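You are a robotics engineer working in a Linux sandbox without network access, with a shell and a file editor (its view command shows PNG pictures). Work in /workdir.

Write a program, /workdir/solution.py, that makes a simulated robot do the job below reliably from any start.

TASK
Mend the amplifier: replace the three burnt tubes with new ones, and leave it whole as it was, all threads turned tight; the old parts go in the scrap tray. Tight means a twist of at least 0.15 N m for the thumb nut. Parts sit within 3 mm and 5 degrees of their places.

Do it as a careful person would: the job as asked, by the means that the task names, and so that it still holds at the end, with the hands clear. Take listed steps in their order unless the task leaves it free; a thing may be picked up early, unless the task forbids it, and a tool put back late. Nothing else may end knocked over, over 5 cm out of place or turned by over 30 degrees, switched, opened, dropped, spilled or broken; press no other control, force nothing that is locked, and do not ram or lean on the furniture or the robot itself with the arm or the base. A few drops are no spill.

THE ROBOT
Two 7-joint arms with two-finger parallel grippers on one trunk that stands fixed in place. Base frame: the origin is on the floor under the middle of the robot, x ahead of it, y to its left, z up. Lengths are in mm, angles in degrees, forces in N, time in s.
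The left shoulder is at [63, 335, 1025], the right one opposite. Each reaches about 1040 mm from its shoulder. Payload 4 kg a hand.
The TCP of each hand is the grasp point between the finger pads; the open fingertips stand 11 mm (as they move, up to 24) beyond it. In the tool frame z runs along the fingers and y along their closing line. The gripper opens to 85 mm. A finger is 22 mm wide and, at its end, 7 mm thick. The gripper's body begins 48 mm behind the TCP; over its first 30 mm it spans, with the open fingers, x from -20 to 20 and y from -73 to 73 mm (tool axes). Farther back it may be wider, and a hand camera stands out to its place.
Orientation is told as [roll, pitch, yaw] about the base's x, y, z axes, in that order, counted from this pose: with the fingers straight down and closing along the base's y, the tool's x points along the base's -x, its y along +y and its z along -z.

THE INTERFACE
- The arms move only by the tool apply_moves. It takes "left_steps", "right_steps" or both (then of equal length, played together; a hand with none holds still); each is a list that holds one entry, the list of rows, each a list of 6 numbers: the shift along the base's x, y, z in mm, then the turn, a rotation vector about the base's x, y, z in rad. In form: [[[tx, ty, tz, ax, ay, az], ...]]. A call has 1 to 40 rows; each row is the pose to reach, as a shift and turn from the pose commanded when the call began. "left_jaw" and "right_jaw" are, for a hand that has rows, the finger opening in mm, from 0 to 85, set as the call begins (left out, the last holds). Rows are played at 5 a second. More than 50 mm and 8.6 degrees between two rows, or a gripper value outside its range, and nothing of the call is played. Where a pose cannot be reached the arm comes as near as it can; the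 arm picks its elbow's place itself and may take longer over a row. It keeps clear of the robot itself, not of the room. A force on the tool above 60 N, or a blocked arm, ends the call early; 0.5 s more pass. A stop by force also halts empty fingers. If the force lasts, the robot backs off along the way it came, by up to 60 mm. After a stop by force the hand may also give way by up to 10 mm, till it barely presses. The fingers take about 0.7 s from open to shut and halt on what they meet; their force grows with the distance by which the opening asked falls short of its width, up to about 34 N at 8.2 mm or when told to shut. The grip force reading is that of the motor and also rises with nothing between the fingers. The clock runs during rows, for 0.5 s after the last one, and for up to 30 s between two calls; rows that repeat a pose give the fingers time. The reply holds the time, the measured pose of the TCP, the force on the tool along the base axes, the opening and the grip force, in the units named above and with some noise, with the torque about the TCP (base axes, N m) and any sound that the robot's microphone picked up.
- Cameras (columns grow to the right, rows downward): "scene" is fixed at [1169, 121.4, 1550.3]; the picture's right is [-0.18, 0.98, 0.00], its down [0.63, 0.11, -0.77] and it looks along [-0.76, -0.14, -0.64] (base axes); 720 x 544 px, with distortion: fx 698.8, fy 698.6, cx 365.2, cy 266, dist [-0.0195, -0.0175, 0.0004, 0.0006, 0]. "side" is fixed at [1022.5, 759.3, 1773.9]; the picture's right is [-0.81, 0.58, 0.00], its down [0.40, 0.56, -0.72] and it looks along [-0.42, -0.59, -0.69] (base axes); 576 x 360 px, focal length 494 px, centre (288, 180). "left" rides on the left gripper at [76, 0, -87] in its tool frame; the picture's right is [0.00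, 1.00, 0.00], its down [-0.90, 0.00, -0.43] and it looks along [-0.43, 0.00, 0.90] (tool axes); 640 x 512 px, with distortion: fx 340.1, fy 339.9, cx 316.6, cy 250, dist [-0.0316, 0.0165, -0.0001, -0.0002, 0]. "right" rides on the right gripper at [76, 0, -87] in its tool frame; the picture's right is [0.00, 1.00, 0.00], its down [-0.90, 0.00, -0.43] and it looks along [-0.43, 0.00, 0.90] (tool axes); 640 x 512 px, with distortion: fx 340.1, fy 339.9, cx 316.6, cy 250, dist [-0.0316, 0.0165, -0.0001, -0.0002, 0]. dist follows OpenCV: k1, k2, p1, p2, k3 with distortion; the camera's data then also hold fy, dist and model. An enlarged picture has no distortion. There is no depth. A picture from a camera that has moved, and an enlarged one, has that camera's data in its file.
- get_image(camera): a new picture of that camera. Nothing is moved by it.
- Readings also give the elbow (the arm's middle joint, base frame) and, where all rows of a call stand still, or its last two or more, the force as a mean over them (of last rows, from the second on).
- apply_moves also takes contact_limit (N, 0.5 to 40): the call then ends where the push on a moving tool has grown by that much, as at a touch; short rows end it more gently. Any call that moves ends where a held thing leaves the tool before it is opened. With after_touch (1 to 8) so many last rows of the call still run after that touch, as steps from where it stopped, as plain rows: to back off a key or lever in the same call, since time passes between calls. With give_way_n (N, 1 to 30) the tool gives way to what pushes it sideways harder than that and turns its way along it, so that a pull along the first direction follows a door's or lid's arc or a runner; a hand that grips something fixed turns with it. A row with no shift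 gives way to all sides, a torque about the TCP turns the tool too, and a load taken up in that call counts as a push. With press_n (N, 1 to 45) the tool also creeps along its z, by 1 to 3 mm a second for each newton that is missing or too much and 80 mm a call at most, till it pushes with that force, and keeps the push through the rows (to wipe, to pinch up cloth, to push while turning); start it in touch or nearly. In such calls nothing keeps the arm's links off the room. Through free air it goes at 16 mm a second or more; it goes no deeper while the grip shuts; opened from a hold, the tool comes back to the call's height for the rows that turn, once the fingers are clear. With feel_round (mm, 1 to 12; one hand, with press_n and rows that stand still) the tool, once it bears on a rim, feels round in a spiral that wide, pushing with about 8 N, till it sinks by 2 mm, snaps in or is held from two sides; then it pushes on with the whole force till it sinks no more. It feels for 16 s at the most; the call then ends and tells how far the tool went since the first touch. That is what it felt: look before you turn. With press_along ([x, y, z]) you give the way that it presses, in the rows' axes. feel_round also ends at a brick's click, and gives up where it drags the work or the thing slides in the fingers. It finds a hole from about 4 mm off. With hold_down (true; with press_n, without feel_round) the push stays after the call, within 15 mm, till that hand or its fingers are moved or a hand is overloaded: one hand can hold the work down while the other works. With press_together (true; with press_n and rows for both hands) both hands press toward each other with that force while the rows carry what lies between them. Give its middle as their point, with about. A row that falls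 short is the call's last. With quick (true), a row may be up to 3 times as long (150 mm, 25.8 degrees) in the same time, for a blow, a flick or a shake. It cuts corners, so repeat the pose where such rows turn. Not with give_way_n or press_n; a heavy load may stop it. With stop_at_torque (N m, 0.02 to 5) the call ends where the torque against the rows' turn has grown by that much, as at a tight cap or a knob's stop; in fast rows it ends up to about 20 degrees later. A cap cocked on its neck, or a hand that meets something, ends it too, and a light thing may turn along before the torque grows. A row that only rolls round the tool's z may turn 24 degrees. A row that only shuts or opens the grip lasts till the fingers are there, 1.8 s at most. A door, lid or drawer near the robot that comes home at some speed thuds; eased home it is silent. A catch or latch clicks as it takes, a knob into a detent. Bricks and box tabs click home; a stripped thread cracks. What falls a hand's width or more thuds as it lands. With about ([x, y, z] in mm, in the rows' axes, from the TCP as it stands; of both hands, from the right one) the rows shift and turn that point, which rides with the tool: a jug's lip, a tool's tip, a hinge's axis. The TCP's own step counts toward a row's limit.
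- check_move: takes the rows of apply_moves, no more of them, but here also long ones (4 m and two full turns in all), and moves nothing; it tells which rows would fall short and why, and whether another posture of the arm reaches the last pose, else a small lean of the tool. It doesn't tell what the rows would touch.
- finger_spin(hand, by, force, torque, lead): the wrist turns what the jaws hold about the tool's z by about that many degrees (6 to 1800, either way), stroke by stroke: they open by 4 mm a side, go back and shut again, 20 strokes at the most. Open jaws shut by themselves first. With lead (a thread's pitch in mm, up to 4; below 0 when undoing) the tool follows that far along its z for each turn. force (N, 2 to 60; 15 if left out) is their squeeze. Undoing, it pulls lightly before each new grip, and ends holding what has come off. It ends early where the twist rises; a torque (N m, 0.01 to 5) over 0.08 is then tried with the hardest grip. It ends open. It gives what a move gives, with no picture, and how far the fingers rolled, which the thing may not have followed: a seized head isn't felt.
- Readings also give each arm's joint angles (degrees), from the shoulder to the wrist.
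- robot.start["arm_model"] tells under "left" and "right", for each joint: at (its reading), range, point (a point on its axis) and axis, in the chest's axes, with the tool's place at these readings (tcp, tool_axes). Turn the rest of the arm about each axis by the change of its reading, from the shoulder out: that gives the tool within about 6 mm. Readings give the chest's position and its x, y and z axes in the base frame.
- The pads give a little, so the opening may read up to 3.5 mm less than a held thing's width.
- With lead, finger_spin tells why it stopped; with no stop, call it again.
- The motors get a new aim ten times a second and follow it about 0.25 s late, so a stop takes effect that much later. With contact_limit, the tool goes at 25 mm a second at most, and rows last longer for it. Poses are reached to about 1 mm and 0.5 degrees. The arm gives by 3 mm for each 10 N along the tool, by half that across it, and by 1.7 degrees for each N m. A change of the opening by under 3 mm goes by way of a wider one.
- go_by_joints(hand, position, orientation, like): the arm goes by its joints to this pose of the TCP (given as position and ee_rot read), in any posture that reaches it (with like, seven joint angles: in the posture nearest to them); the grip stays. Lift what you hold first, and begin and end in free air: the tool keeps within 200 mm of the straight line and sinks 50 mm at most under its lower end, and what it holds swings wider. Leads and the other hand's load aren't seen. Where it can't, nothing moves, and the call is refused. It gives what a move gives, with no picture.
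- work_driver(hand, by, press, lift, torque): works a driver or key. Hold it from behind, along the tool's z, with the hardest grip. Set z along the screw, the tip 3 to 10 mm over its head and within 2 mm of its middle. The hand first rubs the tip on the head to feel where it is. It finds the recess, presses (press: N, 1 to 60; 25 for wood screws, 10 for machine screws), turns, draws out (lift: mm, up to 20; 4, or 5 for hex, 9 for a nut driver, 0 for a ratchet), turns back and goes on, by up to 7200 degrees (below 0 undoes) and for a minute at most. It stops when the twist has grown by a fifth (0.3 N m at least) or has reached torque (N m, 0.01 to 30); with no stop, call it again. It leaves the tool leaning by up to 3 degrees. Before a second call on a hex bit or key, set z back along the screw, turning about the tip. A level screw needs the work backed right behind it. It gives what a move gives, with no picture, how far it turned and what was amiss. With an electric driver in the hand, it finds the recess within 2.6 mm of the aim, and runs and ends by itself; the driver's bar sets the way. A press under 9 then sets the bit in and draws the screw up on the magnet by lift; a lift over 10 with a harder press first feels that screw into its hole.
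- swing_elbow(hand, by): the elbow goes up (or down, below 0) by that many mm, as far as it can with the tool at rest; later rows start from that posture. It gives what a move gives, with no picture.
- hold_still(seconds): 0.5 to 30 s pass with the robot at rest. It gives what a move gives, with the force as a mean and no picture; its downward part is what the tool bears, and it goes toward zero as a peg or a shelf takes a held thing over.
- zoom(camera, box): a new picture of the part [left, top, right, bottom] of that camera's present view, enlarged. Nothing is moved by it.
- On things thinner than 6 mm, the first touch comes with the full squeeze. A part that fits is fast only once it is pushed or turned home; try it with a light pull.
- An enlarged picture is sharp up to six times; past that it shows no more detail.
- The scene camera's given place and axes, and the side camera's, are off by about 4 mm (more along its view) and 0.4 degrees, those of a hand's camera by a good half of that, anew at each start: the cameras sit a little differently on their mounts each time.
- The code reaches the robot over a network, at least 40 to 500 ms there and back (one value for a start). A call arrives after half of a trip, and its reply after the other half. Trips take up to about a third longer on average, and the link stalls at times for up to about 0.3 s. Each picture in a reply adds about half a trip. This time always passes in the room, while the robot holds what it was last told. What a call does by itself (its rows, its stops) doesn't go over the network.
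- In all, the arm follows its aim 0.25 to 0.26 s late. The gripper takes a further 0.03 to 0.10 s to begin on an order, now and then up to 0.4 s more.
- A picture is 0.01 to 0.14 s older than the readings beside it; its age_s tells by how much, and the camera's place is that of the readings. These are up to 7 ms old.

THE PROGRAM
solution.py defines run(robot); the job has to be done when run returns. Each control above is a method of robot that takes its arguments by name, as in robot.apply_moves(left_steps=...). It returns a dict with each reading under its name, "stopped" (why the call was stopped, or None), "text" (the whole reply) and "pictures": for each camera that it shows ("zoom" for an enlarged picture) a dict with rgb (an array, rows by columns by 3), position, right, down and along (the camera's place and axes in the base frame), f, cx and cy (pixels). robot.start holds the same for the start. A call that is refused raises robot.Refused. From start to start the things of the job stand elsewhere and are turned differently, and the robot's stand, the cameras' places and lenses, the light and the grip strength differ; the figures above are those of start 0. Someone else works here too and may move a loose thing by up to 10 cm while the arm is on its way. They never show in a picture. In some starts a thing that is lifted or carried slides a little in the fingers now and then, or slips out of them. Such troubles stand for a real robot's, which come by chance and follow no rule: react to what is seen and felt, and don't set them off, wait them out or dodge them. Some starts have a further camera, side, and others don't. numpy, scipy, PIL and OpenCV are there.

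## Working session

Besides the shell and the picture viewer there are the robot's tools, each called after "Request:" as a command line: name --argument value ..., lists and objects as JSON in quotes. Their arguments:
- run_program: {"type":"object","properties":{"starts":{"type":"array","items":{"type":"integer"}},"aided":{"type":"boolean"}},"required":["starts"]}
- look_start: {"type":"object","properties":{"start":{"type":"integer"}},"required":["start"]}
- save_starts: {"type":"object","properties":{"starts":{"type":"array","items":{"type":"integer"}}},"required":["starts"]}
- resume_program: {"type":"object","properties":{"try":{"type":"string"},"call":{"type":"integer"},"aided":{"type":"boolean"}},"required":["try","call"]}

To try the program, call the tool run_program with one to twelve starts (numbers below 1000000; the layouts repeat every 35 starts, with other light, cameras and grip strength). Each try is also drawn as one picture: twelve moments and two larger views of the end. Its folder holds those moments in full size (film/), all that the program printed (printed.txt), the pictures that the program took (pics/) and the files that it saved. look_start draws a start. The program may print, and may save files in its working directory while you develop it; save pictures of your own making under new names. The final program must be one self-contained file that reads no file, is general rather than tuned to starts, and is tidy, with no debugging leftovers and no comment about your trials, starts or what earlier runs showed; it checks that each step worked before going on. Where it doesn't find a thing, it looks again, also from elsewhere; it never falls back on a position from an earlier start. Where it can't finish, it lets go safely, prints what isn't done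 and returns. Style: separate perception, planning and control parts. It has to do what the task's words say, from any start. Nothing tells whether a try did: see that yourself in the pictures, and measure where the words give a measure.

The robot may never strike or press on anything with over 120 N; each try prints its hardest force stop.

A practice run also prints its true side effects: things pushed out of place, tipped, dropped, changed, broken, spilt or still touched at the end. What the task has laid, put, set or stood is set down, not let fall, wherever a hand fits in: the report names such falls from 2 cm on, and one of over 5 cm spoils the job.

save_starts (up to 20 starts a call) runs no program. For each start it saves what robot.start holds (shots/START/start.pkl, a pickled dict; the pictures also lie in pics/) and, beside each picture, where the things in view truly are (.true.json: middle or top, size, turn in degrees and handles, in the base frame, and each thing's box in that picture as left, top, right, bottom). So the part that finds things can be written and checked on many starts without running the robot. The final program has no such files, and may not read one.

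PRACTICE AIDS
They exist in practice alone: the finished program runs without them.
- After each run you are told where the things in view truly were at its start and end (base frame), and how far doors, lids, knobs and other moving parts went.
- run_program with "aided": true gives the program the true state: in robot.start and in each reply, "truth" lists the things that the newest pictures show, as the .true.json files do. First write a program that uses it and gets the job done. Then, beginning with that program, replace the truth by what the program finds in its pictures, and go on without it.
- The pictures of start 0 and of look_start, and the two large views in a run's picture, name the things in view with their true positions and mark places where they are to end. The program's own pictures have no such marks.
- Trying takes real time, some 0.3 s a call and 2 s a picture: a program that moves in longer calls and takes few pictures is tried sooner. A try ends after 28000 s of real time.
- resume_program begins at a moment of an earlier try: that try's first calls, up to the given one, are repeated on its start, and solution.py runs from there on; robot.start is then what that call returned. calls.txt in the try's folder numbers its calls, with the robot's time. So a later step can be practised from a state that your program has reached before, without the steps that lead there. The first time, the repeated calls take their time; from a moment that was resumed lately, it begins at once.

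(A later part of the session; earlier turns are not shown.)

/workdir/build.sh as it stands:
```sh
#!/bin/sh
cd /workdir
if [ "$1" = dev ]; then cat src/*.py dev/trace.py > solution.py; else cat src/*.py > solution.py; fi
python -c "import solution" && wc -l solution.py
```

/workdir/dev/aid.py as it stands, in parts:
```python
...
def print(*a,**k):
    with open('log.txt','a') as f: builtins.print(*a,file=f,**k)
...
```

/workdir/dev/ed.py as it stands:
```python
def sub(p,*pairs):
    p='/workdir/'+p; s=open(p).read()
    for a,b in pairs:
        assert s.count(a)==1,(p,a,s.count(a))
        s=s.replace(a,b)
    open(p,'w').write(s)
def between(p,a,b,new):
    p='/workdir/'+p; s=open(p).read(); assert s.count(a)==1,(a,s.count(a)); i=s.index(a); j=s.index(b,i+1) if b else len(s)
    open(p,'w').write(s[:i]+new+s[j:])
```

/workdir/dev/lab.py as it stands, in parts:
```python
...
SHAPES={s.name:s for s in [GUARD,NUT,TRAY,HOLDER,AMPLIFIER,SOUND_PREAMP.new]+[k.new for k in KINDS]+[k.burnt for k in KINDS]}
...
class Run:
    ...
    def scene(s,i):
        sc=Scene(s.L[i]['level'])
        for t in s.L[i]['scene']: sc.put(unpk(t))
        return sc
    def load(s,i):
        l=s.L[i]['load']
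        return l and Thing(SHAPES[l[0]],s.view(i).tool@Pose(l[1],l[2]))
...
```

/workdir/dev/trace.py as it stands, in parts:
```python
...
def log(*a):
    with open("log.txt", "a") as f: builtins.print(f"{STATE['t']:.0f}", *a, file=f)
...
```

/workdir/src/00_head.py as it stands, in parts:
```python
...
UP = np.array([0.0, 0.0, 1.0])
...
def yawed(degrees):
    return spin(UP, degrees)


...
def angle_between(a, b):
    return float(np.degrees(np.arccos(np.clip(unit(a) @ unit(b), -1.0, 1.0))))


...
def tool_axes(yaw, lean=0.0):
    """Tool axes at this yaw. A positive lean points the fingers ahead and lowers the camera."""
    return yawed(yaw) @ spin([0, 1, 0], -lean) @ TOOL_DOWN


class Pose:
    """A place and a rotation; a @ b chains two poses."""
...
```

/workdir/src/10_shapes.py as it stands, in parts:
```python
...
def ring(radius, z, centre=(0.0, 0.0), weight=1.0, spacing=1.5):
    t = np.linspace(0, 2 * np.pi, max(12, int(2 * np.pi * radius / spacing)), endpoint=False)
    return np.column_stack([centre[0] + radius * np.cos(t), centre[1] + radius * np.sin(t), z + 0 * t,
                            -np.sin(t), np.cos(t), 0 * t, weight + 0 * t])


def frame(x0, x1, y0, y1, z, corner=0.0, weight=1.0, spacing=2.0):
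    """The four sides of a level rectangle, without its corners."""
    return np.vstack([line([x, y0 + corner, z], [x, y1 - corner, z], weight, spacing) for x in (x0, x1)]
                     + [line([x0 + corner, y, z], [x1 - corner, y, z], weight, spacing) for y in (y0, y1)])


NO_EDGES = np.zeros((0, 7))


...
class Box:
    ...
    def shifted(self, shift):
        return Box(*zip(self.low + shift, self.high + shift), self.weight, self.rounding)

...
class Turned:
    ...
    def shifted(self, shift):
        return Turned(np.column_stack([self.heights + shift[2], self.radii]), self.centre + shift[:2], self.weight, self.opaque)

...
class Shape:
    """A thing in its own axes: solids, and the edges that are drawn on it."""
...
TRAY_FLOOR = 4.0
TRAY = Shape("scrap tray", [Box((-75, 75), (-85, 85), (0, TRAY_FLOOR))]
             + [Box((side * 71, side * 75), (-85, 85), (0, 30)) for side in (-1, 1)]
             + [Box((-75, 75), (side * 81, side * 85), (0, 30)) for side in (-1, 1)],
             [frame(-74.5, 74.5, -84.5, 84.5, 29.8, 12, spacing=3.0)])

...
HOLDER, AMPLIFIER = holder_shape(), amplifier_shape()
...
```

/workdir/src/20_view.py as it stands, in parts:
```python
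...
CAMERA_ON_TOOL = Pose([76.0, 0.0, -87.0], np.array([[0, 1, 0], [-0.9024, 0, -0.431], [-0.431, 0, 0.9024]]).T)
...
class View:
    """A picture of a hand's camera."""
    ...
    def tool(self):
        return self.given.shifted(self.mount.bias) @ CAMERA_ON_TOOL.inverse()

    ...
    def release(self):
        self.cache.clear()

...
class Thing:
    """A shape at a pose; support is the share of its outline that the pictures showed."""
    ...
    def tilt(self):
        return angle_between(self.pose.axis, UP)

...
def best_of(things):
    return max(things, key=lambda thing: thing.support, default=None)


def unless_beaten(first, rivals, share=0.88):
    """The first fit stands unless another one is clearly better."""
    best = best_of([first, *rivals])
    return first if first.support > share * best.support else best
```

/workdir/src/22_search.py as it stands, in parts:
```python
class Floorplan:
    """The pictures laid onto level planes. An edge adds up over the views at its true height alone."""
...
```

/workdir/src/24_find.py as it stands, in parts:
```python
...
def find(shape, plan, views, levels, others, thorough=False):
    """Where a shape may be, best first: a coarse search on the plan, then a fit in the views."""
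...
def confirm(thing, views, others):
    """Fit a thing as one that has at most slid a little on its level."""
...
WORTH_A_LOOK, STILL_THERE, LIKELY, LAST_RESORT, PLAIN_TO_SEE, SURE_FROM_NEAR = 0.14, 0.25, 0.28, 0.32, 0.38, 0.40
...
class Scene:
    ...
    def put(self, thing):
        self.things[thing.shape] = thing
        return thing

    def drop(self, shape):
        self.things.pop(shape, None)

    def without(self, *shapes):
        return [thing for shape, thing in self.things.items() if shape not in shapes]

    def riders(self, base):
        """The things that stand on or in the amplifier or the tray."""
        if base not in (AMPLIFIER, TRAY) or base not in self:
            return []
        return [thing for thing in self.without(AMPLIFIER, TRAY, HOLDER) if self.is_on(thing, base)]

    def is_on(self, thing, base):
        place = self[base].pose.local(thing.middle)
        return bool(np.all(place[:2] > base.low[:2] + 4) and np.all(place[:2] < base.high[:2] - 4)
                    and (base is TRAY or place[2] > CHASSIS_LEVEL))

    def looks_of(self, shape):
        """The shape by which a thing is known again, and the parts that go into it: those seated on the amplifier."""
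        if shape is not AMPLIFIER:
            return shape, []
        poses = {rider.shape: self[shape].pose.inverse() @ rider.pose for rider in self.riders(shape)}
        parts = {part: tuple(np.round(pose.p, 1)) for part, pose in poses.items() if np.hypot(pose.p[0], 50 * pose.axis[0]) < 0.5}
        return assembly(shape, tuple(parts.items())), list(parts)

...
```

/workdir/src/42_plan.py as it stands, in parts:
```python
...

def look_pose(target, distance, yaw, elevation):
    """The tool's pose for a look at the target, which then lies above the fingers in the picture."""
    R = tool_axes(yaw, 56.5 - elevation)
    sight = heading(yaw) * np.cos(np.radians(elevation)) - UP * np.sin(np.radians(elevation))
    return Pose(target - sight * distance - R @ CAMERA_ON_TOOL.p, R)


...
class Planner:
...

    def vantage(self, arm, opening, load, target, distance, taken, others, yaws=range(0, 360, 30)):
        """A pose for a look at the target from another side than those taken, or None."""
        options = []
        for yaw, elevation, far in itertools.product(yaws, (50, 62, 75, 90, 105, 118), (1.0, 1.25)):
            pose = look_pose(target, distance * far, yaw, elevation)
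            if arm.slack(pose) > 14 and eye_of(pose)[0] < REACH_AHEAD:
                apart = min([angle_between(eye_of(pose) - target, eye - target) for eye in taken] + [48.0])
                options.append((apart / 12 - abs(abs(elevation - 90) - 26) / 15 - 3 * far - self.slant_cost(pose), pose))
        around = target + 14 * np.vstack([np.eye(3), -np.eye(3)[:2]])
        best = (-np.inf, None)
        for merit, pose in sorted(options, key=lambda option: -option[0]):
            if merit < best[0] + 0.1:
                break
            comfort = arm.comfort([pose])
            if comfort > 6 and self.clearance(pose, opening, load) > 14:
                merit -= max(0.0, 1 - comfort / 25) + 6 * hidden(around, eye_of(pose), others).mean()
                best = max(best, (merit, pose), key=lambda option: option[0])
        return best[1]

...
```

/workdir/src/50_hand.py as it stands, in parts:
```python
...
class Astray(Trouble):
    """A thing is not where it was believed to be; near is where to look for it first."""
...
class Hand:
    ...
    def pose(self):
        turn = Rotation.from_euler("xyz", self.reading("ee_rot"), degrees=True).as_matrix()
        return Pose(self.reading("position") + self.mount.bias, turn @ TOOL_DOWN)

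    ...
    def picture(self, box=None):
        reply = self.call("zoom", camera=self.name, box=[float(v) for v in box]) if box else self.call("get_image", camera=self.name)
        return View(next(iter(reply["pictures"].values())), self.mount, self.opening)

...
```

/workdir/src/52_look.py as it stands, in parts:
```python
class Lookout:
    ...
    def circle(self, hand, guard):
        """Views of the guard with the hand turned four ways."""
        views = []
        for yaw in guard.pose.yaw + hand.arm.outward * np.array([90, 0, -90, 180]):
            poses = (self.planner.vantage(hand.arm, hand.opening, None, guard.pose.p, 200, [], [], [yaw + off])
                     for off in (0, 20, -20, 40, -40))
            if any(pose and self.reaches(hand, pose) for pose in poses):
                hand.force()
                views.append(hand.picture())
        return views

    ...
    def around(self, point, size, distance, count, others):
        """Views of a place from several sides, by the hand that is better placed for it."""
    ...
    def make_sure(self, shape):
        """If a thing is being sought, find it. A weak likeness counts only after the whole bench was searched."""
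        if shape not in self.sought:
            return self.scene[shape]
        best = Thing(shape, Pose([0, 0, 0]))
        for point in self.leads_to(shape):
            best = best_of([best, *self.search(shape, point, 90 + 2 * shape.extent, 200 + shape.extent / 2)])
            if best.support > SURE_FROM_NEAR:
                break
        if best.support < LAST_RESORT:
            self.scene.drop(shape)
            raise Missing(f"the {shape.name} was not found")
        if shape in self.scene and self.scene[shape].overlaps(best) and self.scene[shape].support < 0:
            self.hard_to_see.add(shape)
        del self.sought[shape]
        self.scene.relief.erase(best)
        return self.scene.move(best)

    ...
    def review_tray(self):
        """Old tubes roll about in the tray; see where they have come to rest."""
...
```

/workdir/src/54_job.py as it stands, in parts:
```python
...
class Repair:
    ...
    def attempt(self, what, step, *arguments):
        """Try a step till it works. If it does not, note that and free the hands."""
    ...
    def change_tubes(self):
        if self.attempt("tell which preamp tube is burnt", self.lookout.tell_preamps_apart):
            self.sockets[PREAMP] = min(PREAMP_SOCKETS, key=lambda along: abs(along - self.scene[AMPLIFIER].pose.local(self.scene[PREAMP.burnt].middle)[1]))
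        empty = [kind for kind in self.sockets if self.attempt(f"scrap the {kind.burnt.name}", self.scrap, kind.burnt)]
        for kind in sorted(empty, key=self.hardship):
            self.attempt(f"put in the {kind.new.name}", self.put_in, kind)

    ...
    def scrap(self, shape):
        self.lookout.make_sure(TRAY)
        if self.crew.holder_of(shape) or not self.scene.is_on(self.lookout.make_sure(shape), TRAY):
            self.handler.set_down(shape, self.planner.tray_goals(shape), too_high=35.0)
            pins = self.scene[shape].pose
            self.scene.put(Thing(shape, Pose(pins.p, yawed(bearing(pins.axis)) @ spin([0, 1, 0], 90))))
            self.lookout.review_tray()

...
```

View /workdir/m.png

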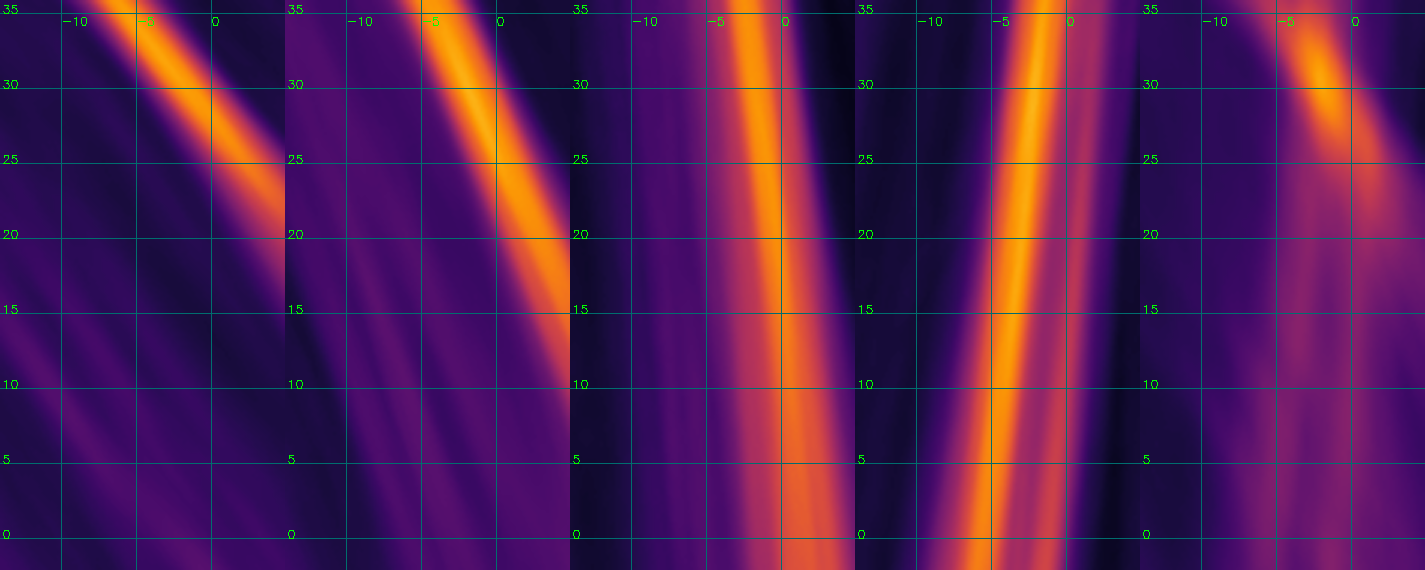

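```bash
cd /workdir && cat > dev/y3.py <<'E'
exec(open('/workdir/dev/lab.py').read())
data=pickle.load(open('/tmp/tray.pkl','rb'))
def corners(x,y,z,r,w):
    out=[]
    for sx in(-1,1):
        for sy in(-1,1):
            e=ring(r,z,(sx*(x-r),sy*(y-r)),w); out.append(e[(sx*e[:,0]>=x-r)&(sy*e[:,1]>=y-r)])
    return np.vstack(out)
models={'old':TRAY.edges}
for o in(1.5,2.0):
    models[f'in{o}']=frame(-75+o,75-o,-85+o,85-o,29.8,10,spacing=3.0)
for r in(5,8,11):
    models[f'r{r}']=np.vstack([frame(-73.2,73.2,-83.2,83.2,29.8,r,spacing=3.0),corners(73.2,83.2,29.8,r,1.0)])
rng=np.random.default_rng(0)
res={k:[] for k in models}
for pic,m,u in [d for d in data if 'recheck' in d[0]['tag']]:
    v=View(pic,m,pic['opening']); true=Pose([u['centre'][0]-0.4,u['centre'][1]-0.5,pic['level']],yawed(u['yaw']+90))
    l=pic['load']; others=[Thing(SHAPES[l[0]],v.tool@Pose(l[1],l[2]))] if l else []
    off=np.r_[rng.normal(0,0.8,2),0]
    for k,e in models.items():
        s=Shape('scrap tray',TRAY.solids,[e]); t=confirm(Thing(s,true.shifted(off)),[v],others)
        res[k].append((np.linalg.norm((t.pose.p-true.p)[:2]),t.support))
    v.release()
for k,r in res.items():
    r=np.array(r); print(k,len(r),np.percentile(r[:,0],[50,90,100]),np.percentile(r[:,1],[0,10,50]))
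E
python dev/y3.py
```

```text
old 80 [1.49 2.92 7.81] [0.   0.   0.59]
in1.5 80 [0.98 2.   8.87] [0.   0.   0.63]
in2.0 80 [1.07 2.06 6.82] [0.   0.   0.51]
r5 80 [1.07 2.12 6.79] [0.   0.   0.56]
r8 80 [0.95 2.11 6.74] [0.   0.   0.56]
r11 80 [0.89 1.86 6.68] [0.   0.   0.58]
```

```bash
cd /workdir && cat > dev/y3.py <<'E'
exec(open('/workdir/dev/lab.py').read())
data=pickle.load(open('/tmp/tray.pkl','rb'))
def corners(x,y,z,r,w):
    out=[]
    for sx in(-1,1):
        for sy in(-1,1):
            e=ring(r,z,(sx*(x-r),sy*(y-r)),w); out.append(e[(sx*e[:,0]>=x-r)&(sy*e[:,1]>=y-r)])
    return np.vstack(out)
models={'old':TRAY.edges}
for o in(1.0,1.5):
  for r in(8,10,12):
    models[f'in{o} r{r}']=np.vstack([frame(-75+o,75-o,-85+o,85-o,29.8,r,spacing=3.0),corners(75-o,85-o,29.8,r,1.0)])
rng=np.random.default_rng(0)
res={k:[] for k in models}
for pic,m,u in [d for d in data if 'recheck' in d[0]['tag'] and d[0]['load'] and 'burnt' in d[0]['load'][0]]:
    v=View(pic,m,pic['opening']); true=Pose([u['centre'][0]-0.4,u['centre'][1]-0.5,pic['level']],yawed(u['yaw']+90))
    l=pic['load']; others=[Thing(SHAPES[l[0]],v.tool@Pose(l[1],l[2]))] if l else []
    off=np.r_[rng.normal(0,0.8,2),0]
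    for k,e in models.items():
        s=Shape('scrap tray',TRAY.solids,[e]); t=confirm(Thing(s,true.shifted(off)),[v],others)
        res[k].append((np.linalg.norm((t.pose.p-true.p)[:2]),t.support))
    v.release()
for k,r in res.items():
    r=np.array(r); print(k,len(r),np.percentile(r[:,0],[50,90,100]),np.percentile(r[:,1],[0,10,50]))
E
python dev/y3.py
```

```text
old 49 [1.31 2.63 3.43] [0.46 0.51 0.63]
in1.0 r8 49 [1.23 2.18 4.91] [0.4  0.45 0.55]
in1.0 r10 49 [1.03 2.23 4.81] [0.39 0.48 0.56]
in1.0 r12 49 [1.27 2.13 2.72] [0.36 0.47 0.53]
in1.5 r8 49 [1.   1.82 2.91] [0.52 0.58 0.63]
in1.5 r10 49 [0.99 1.9  3.61] [0.55 0.61 0.66]
in1.5 r12 49 [0.99 1.77 2.88] [0.52 0.57 0.63]
```

```bash
cd /workdir && python - <<'E'
import glob,re,numpy as np
for d in sorted(glob.glob('runs/017_*')+glob.glob('runs/018_*')):
    for l in open(d+'/log.txt'):
        if 'inhand' in l:
            m=re.findall(r'ERR\[([^\]]*)\] tilt(\d+)',l)
            if len(m)==2:
                a,b=[np.array(x[0].split(),float) for x in m]
                if np.linalg.norm(b[:2])>2.6 or abs(b[2])>3.5: print(d,l.strip()[:200])
        if 'TROUBLE' in l: print(d,l.strip()[:200])
E
```

```text
runs/017_start1 896 TROUBLE Trouble the left arm did not get to its place: the arm fell short ['measure', 'around', 'reaches', 'travel', 'go']
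runs/017_start1 901 TROUBLE Trouble the left arm did not get to its place: the arm fell short ['measure', 'around', 'reaches', 'travel', 'go']
runs/017_start13 896 TROUBLE Trouble the right arm did not get to its place: stopped in row 26 (right hand): the force on the tool passed its limit at 60 N (the readings are from after the stop); the commanded pose is
runs/017_start13 984 TROUBLE Trouble the thumb nut cannot be put in its place as it is held ['attempt', 'put_on_nut', 'start_nut', 'carry']
runs/017_start13 984 TROUBLE Trouble the thumb nut cannot be put in its place as it is held ['attempt', 'put_on_nut', 'start_nut', 'carry']
runs/017_start13 1009 TROUBLE Astray the thumb nut is not where it should be ['carry', 'grasp', 'approach', 'recheck']
runs/017_start19 382 TROUBLE Trouble the thumb nut cannot be put in its place as it is held ['attempt', 'take_off_nut', 'set_down', 'carry']
runs/017_start19 382 TROUBLE Trouble the thumb nut cannot be put in its place as it is held ['attempt', 'take_off_nut', 'set_down', 'carry']
runs/017_start19 382 TROUBLE Trouble the thumb nut cannot be put in its place as it is held ['attempt', 'free_hands', 'put_aside', 'set_down', 'carry']
runs/017_start19 417 TROUBLE Astray the thumb nut is not where it should be ['carry', 'grasp', 'approach', 'recheck']
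runs/017_start19 430 TROUBLE Trouble no way was found to take hold of the thumb nut ['attempt', 'take_off_nut', 'set_down', 'carry']
runs/017_start19 430 TROUBLE Trouble no way was found to take hold of the thumb nut ['attempt', 'take_off_nut', 'set_down', 'carry']
runs/017_start19 430 TROUBLE Trouble no way was found to take hold of the thumb nut ['attempt', 'take_off_nut', 'set_down', 'carry']
runs/017_start2 675 TROUBLE Trouble the left arm did not get to its place: the arm fell short ['measure', 'around', 'reaches', 'travel', 'go']
runs/017_start2 680 TROUBLE Trouble the left arm did not get to its place: the arm fell short ['measure', 'around', 'reaches', 'travel', 'go']
runs/017_start2 899 TROUBLE Trouble no way was found to take hold of the thumb nut ['attempt', 'put_on_nut', 'start_nut', 'carry']
runs/017_start2 899 TROUBLE Trouble no way was found to take hold of the thumb nut ['attempt', 'put_on_nut', 'start_nut', 'carry']
runs/017_start2 899 TROUBLE Trouble no way was found to take hold of the thumb nut ['attempt', 'put_on_nut', 'start_nut', 'carry']
runs/017_start2 899 TROUBLE Trouble no way was found to take hold of the thumb nut ['attempt', 'put_on_nut', 'start_nut', 'carry']
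runs/017_start2 899 TROUBLE Trouble no way was found to take hold of the thumb nut ['attempt', 'put_on_nut', 'start_nut', 'carry']
runs/017_start2 899 TROUBLE Trouble no way was found to take hold of the thumb nut ['attempt', 'put_on_nut', 'start_nut', 'carry']
runs/017_start33 178 TROUBLE Astray the thumb nut is not where it should be ['unscrew', 'straddle_nut', 'approach', 'recheck']
runs/017_start33 992 TROUBLE Missing the thumb nut was not found ['run', 'attempt', 'take_off_nut', 'sits_at', 'make_sure']
runs/017_start34 916 TROUBLE Trouble the left arm did not get to its place: the arm fell short ['measure', 'around', 'reaches', 'travel', 'go']
runs/017_start34 921 TROUBLE Trouble the left arm did not get to its place: the arm fell short ['measure', 'around', 'reaches', 'travel', 'go']
runs/017_start34 1096 TROUBLE Trouble no way was found to take hold of the thumb nut ['attempt', 'put_on_nut', 'start_nut', 'carry']
runs/017_start34 1096 TROUBLE Trouble no way was found to take hold of the thumb nut ['attempt', 'put_on_nut', 'start_nut', 'carry']
runs/017_start34 1096 TROUBLE Trouble no way was found to take hold of the thumb nut ['attempt', 'put_on_nut', 'start_nut', 'carry']
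runs/017_start34 1096 TROUBLE Trouble no way was found to take hold of the thumb nut ['attempt', 'put_on_nut', 'start_nut', 'carry']
runs/017_start34 1096 TROUBLE Trouble no way was found to take hold of the thumb nut ['attempt', 'put_on_nut', 'start_nut', 'carry']
runs/017_start34 1096 TROUBLE Trouble no way was found to take hold of the thumb nut ['attempt', 'put_on_nut', 'start_nut', 'carry']
runs/018_start46 1095 TROUBLE Trouble no way was found to take hold of the new rectifier tube ['attempt', 'put_in', 'make_handy', 'set_down', 'carry']
runs/018_start46 1095 TROUBLE Trouble no way was found to take hold of the new rectifier tube ['attempt', 'put_in', 'make_handy', 'set_down', 'carry']
runs/018_start46 1095 TROUBLE Trouble no way was found to take hold of the new rectifier tube ['attempt', 'put_in', 'make_handy', 'set_down', 'carry']
runs/018_start46 1095 TROUBLE Trouble no way was found to take hold of the new rectifier tube ['attempt', 'put_in', 'make_handy', 'set_down', 'carry']
runs/018_start46 1095 TROUBLE Trouble no way was found to take hold of the new rectifier tube ['attempt', 'put_in', 'make_handy', 'set_down', 'carry']
runs/018_start46 1095 TROUBLE Trouble no way was found to take hold of the new rectifier tube ['attempt', 'put_in', 'make_handy', 'set_down', 'carry']
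runs/018_start50 969 TROUBLE Trouble the right arm did not get to its place: the arm fell short ['measure', 'around', 'reaches', 'travel', 'go']
runs/018_start50 974 TROUBLE Trouble the right arm did not get to its place: the arm fell short ['measure', 'around', 'reaches', 'travel', 'go']
runs/018_start50 1048 TROUBLE Astray the amplifier is not where it should be ['attempt', 'put_in', 'carry', 'recheck']
runs/018_start54 396  inhand#29 <thumb nut [577.1  79.4 886.3] tilt2 b-14.6 s0.42 ERR[-1.9  0.4  3.3] tilt1> foot [ 2.3 -0.1  1.7] ang2.7 prior ERR[0.1 0.  4.9] tilt1
runs/018_start54 432  inhand#32 <guard [721.6 -60.7 928.7] tilt2 b-14.3 s0.41 ERR[-0.4  0.3 -0.3] tilt4> foot [-1.5 -0.   7. ] ang2.6 prior ERR[-0.4  0.2  6.9] tilt4
runs/018_start54 718 TROUBLE Astray the new power tube is not where it should be ['carry', 'grasp', 'approach', 'recheck']
runs/018_start65 409  inhand#29 <thumb nut [548.5 136.2 885. ] tilt5 b0.2 s0.43 ERR[-1.5  0.2  3. ] tilt0> foot [ 2.8 -0.   1.7] ang4.8 prior ERR[0.7 0.3 4.8] tilt0
runs/018_start65 871 TROUBLE Trouble no way was found to take hold of the new preamp tube ['attempt', 'put_in', 'make_handy', 'set_down', 'carry']
runs/018_start65 871 TROUBLE Trouble no way was found to take hold of the new preamp tube ['attempt', 'put_in', 'make_handy', 'set_down', 'carry']
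runs/018_start65 871 TROUBLE Trouble no way was found to take hold of the new preamp tube ['attempt', 'put_in', 'make_handy', 'set_down', 'carry']
runs/018_start65 871 TROUBLE Trouble no way was found to take hold of the new preamp tube ['attempt', 'put_in', 'make_handy', 'set_down', 'carry']
runs/018_start65 871 TROUBLE Trouble no way was found to take hold of the new preamp tube ['attempt', 'put_in', 'make_handy', 'set_down', 'carry']
runs/018_start65 871 TROUBLE Trouble no way was found to take hold of the new preamp tube ['attempt', 'put_in', 'make_handy', 'set_down', 'carry']
runs/018_start68 920  inhand#71 <new preamp tube [668.1 -93.9 911.9] tilt2 b66.1 s0.42 ERR[0.1 0.1 0.9] tilt1> foot [ 1.6  0.  -0.8] ang1.9 prior ERR[1.2 2.5 0.7] tilt1
runs/018_start69 963 TROUBLE Trouble the left arm did not get to its place: the arm fell short ['measure', 'around', 'reaches', 'travel', 'go']
runs/018_start69 969 TROUBLE Trouble the left arm did not get to its place: the arm fell short ['measure', 'around', 'reaches', 'travel', 'go']
```

```bash
cd /workdir && grep -n "" runs/018_start54/log.txt | cut -c1-250 | sed -n '8,32p'; grep -n "" runs/018_start54/log.txt | cut -c1-250 | grep -B6 -A12 TROUBLE; grep -n "" runs/018_start65/log.txt | cut -c1-250 | sed -n '10,24p'
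```

```text
8:129  find#28 1s new power tube <new power tube [658.5 153.5 852.1] tilt0 b-0.0 s0.57 ERR[-0.5  0.5  1.1] tilt0>
9:129  find#28 1s new preamp tube <new preamp tube [794.  206.  826.9] tilt0 b0.0 s0.51 ERR[0.  0.  0.9] tilt0>
10:129 STEP take off the thumb nut
11:129  plan 1s thumb nut 14 arm-1 lean0 c0.0+3.7 jaw42 tilt0
12:164  confirm#28 <thumb nut [650.  -52.1 951.9] tilt0 b-6.7 s0.57 ERR[-1.  -0.1  0.9] tilt0> moved [-0.4  0.1 -0. ]
13:172  at thumb nut right [650.3 -51.  971.9] [ 15.  58. -41.  34.  34.  95. 136.]
14:243    finger_spin right ['fingers rolled: -740.0']  [651.  -52.5 975.8] 35.9
15:316    finger_spin right ['fingers rolled: -720.0']  [651.2 -52.2 979.2] 35.4
16:386    finger_spin right ['fingers rolled: -720.0'] it has come off its thread and is still held [650.9 -52.3 984.8] 24.2
17:396  inhand#29 <thumb nut [577.1  79.4 886.3] tilt2 b-14.6 s0.42 ERR[-1.9  0.4  3.3] tilt1> foot [ 2.3 -0.1  1.7] ang2.7 prior ERR[0.1 0.  4.9] tilt1
18:396  over thumb nut right [581.   77.7 828.7] tilt3 c3.1 jaw42 op24.2 [ 32.  58. -22.  42.  18.  83. 120.]
19:408  lowered [ 0.2 -0.6  1.8]
20:408  release thumb nut [ 0.3 -0.5  1.8] [ 0.  -0.5  0.3]
21:412 STEP take off the guard
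22:412  plan 0s guard 2 arm-1 lean15 c2.1+0.1 jaw70 tilt15
23:417  confirm#30 <guard [650.2 -51.8 939.4] tilt0 b-6.7 s0.48 ERR[-0.8  0.2  1.4] tilt0> moved [-0.2  0.4 -0. ]
24:425  at guard right [646.4 -79.1 949.1] [ 10.  46. -14.  59.  -4.  70.  65.]
25:432  confirm#31 <amplifier [673.  -54.7 881. ] tilt0 b-6.7 s0.43 ERR[-1.5  0.2  1. ] tilt0> moved [-0.2  0.2  0. ]
26:432  inhand#32 <guard [721.6 -60.7 928.7] tilt2 b-14.3 s0.41 ERR[-0.4  0.3 -0.3] tilt4> foot [-1.5 -0.   7. ] ang2.6 prior ERR[-0.4  0.2  6.9] tilt4
27:432  over guard right [714.7 -88.  919.5] tilt18 c0.2 jaw70 op52.1 [ 11.  55. -12.  40.  -3.  78.  59.]
28:445  lowered [ 0.8  0.1 -2.2]
29:445  release guard [ 0.7  0.1 -2.1] [-1.  -2.1  0.1]
30:448 STEP tell which preamp tube is burnt
31:460  cap new second preamp tube 26.333333333333332
32:460  cap burnt preamp tube 194.83333333333331
68:666  find#50 1s burnt preamp tube <burnt preamp tube [ 723.1 -341.9  815.4] tilt88 b-85.0 s0.45 ERR[-0.9  0.1  0.4] tilt90>
69:666 STEP put in the new power tube
70:695  find#53 11s new power tube <new power tube [656.  229.9 911.9] tilt97 b15.3 s0.39 ERR[-3.  76.9 60.9] tilt0> <new power tube [657.  153.5 851.2] tilt0 b-0.0 s0.31 ERR[-2.   0.5  0.2] tilt0> <new power tube [635.8  92.9 913.6] tilt91 b86.7 s0.
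71:695  plan 1s new power tube 1 arm1 lean78 c4.5+2.3 jaw45 tilt24
72:695  plan 1s new power tube 1 arm1 lean78 c4.5+2.3 jaw45 tilt24
73:718  confirm#53 <new power tube [654.8 223.5 911.9] tilt97 b15.6 s0.10 ERR[-4.2 70.5 60.9] tilt0> moved [-1.1 -6.6  0. ]
74:718 TROUBLE Astray the new power tube is not where it should be ['carry', 'grasp', 'approach', 'recheck']
75:733  find#57 1s new power tube <new power tube [658.3 153.4 851.6] tilt0 b0.0 s0.60 ERR[-0.7  0.4  0.6] tilt0>
76:733  plan 1s new power tube 1 arm1 lean12 c0.0+0.0 jaw45 tilt12
77:733  plan 1s new power tube 1 arm1 lean12 c0.0+0.0 jaw45 tilt12
78:740  confirm#57 <new power tube [658.3 153.1 851.6] tilt0 b0.0 s0.61 ERR[-0.7  0.1  0.6] tilt0> moved [-0.1 -0.3  0. ]
79:748  at new power tube left [658.2 154.9 885.3] [ 38.  59.  66.  69. -65.  83. -83.]
80:757  confirm#58 <amplifier [673.  -54.8 880.9] tilt0 b-6.7 s0.69 ERR[-1.5  0.2  0.9] tilt0> moved [-0.2  0.   0.1]
81:757  inhand#59 <new power tube [654.1 -16.6 921. ] tilt0 b-81.9 s0.50 ERR[-0.9 -1.6  0. ] tilt0> foot [ 0.7 -0.4  0.1] ang0.2 prior ERR[-0.5 -2.1  0.3] tilt0
82:757  over new power tube left [654.3 -14.4 924.8] tilt12 c0.3 jaw45 op26.7 [  44.   60.   65.   43.  -64.   93. -104.]
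83:769    apply_moves left ['heard: snap'] stopped in row 13 (left hand): the force on the tool changed by as much as was asked; the commanded pose now l [653.6 -15.1 923.9] 26.7
84:770  lowered [-0.8 -0.6 -0.9]
85:787  plugged True [-0.8 -0.5 -1. ]
86:787  release new power tube [-0.7 -0.8 -1. ] [-0.5 -3.3 10.2]
10:131 STEP take off the thumb nut
11:131  plan 2s thumb nut 14 arm-1 lean0 c0.0+2.0 jaw42 tilt0
12:171  confirm#28 <thumb nut [552.6 -84.1 951.4] tilt0 b-10.4 s0.58 ERR[ 0.6 -0.1  0.4] tilt0> moved [-0.1  0.1 -0. ]
13:180  at thumb nut right [552.4 -84.7 971.2] [  1.  47. -56.  68.  38.  83. 118.]
14:254    finger_spin right ['fingers rolled: -770.0']  [552.2 -84.6 975.1] 35.8
15:327    finger_spin right ['fingers rolled: -710.0']  [552.3 -84.5 978.5] 37.0
16:398    finger_spin right ['fingers rolled: -720.0'] it has come off its thread and is still held [552.6 -84.1 984.8] 23.8
17:409  inhand#29 <thumb nut [548.5 136.2 885. ] tilt5 b0.2 s0.43 ERR[-1.5  0.2  3. ] tilt0> foot [ 2.8 -0.   1.7] ang4.8 prior ERR[0.7 0.3 4.8] tilt0
18:409  over thumb nut right [550.5 135.8 828.3] tilt5 c2.7 jaw42 op23.8 [ 35.  63. -35.  33.  31.  89. 126.]
19:422  lowered [-0.4  0.4  2.1]
20:422  release thumb nut [-0.5  0.4  2.1] [0.6 0.3 0.4]
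21:426 STEP take off the guard
22:426  plan 1s guard 2 arm-1 lean0 c2.4+0.0 jaw70 tilt0
23:432  confirm#30 <guard [552.7 -84.  939. ] tilt0 b-10.3 s0.47 ERR[ 0.7 -0.   1. ] tilt0> moved [-0.   0.2  0.1]
24:440  at guard right [556.8 -59.3 949.1] [ 19.  41. -18.  68.  12.  74.  43.]
```

```bash
cd /workdir && python - <<'E'
import sys; sys.path.insert(0,'dev')
from ed import sub,between
sub('src/10_shapes.py',
("NO_EDGES = np.zeros((0, 7))\n",
'''def rounded_frame(x, y, z, corner, spacing):
    """A level rectangle about the origin, with round corners."""
    arcs = ring(corner, z)
    arcs[:, :2] += np.sign(arcs[:, :2] + 1e-9) * [x - corner, y - corner]
    return np.vstack([frame(-x, x, -y, y, z, corner, spacing=spacing), arcs])


NO_EDGES = np.zeros((0, 7))
'''),
("[frame(-74.5, 74.5, -84.5, 84.5, 29.8, 12, spacing=3.0)])","[rounded_frame(73.5, 83.5, 29.8, 10, 3.0)])"))
sub('src/42_plan.py',
('''def look_pose(target, distance, yaw, elevation):
    """The tool's pose for a look at the target, which then lies above the fingers in the picture."""
    R = tool_axes(yaw, 56.5 - elevation)
''','''# How far over the middle of the picture a target lies.
ABOVE_FINGERS, BETWEEN_FINGERS = 10.0, -8.0


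def look_pose(target, distance, yaw, elevation, aim):
    """The tool's pose for a look at the target."""
    R = tool_axes(yaw, 90 - angle_between(CAMERA_ON_TOOL.axis, UP) + aim - elevation)
'''),
("def vantage(self, arm, opening, load, target, distance, taken, others, yaws=range(0, 360, 30)):","def vantage(self, arm, opening, load, target, distance, taken, others, yaws=range(0, 360, 30), aim=ABOVE_FINGERS):"),
("pose = look_pose(target, distance * far, yaw, elevation)","pose = look_pose(target, distance * far, yaw, elevation, aim)"))
sub('src/52_look.py',
("guard.pose.p, 200, [], [], [yaw + off])","guard.pose.p, 200, [], [], [yaw + off], BETWEEN_FINGERS)"),
('''            self.scene.drop(shape)
            raise Missing''','''            if shape is not AMPLIFIER:
                self.scene.drop(shape)
            raise Missing'''))
E
sed -n '/def review_tray/,$p' src/52_look.py
```

```text
    def review_tray(self):
        """Old tubes roll about in the tray; see where they have come to rest."""
        tray = self.scene[TRAY]
        scrap = [thing.shape for thing in self.scene.riders(TRAY) if thing.shape.kind]
        views = self.around(tray.middle, 220, 250, 2, self.scene.without(TRAY, *scrap))
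        self.scene.put(best_of([tray, refine(tray, views, self.scene.without(TRAY))]))
        plan = Floorplan(views, tray.middle - 110, tray.middle + 110)
        for count, shape in enumerate(scrap):
            others = self.scene.without(*scrap[count:])
            found = best_of(find(shape, plan, views, [self.scene.level + TRAY_FLOOR], others))
            if found and self.scene.is_on(found, TRAY):
                self.scene.put(found)
```

```bash
cd /workdir && python - <<'E'
import sys; sys.path.insert(0,'dev')
from ed import sub,between
between('src/52_look.py','    def review_tray(self):',None,'''    def review_tray(self, latest):
        """Old tubes roll about in the tray; see where they have come to rest, and that the latest one is among them."""
        tray = self.scene[TRAY]
        scrap = [thing.shape for thing in self.scene.riders(TRAY) if thing.shape.kind]
        views = self.around(tray.middle, 220, 280, 3, self.scene.without(TRAY, *scrap))
        self.scene.put(unless_beaten(confirm(tray, views, self.scene.without(TRAY)), [tray], 0.5))
        plan = Floorplan(views, tray.middle - 110, tray.middle + 110)
        for count, shape in enumerate(scrap):
            found = find(shape, plan, views, [self.scene.level + TRAY_FLOOR], self.scene.without(*scrap[count:]))
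            found = best_of(thing for thing in found if thing.support > LIKELY and self.scene.is_on(thing, TRAY))
            if found:
                self.scene.put(found)
            elif shape is latest:
                raise Astray(shape, tray.middle)
''')
sub('src/54_job.py',
("self.lookout.review_tray()","self.lookout.review_tray(shape)"),
('''        empty = [kind for kind in self.sockets if self.attempt(f"scrap the {kind.burnt.name}", self.scrap, kind.burnt)]
        for kind in sorted(empty, key=self.hardship):
''','''        for kind in self.sockets:
            self.attempt(f"scrap the {kind.burnt.name}", self.scrap, kind.burnt)
        still_in = [rider.shape for rider in self.scene.riders(AMPLIFIER)]
        for kind in sorted((kind for kind in self.sockets if kind.burnt not in still_in), key=self.hardship):
'''))
E
./build.sh dev
```

```text
2283 solution.py
```

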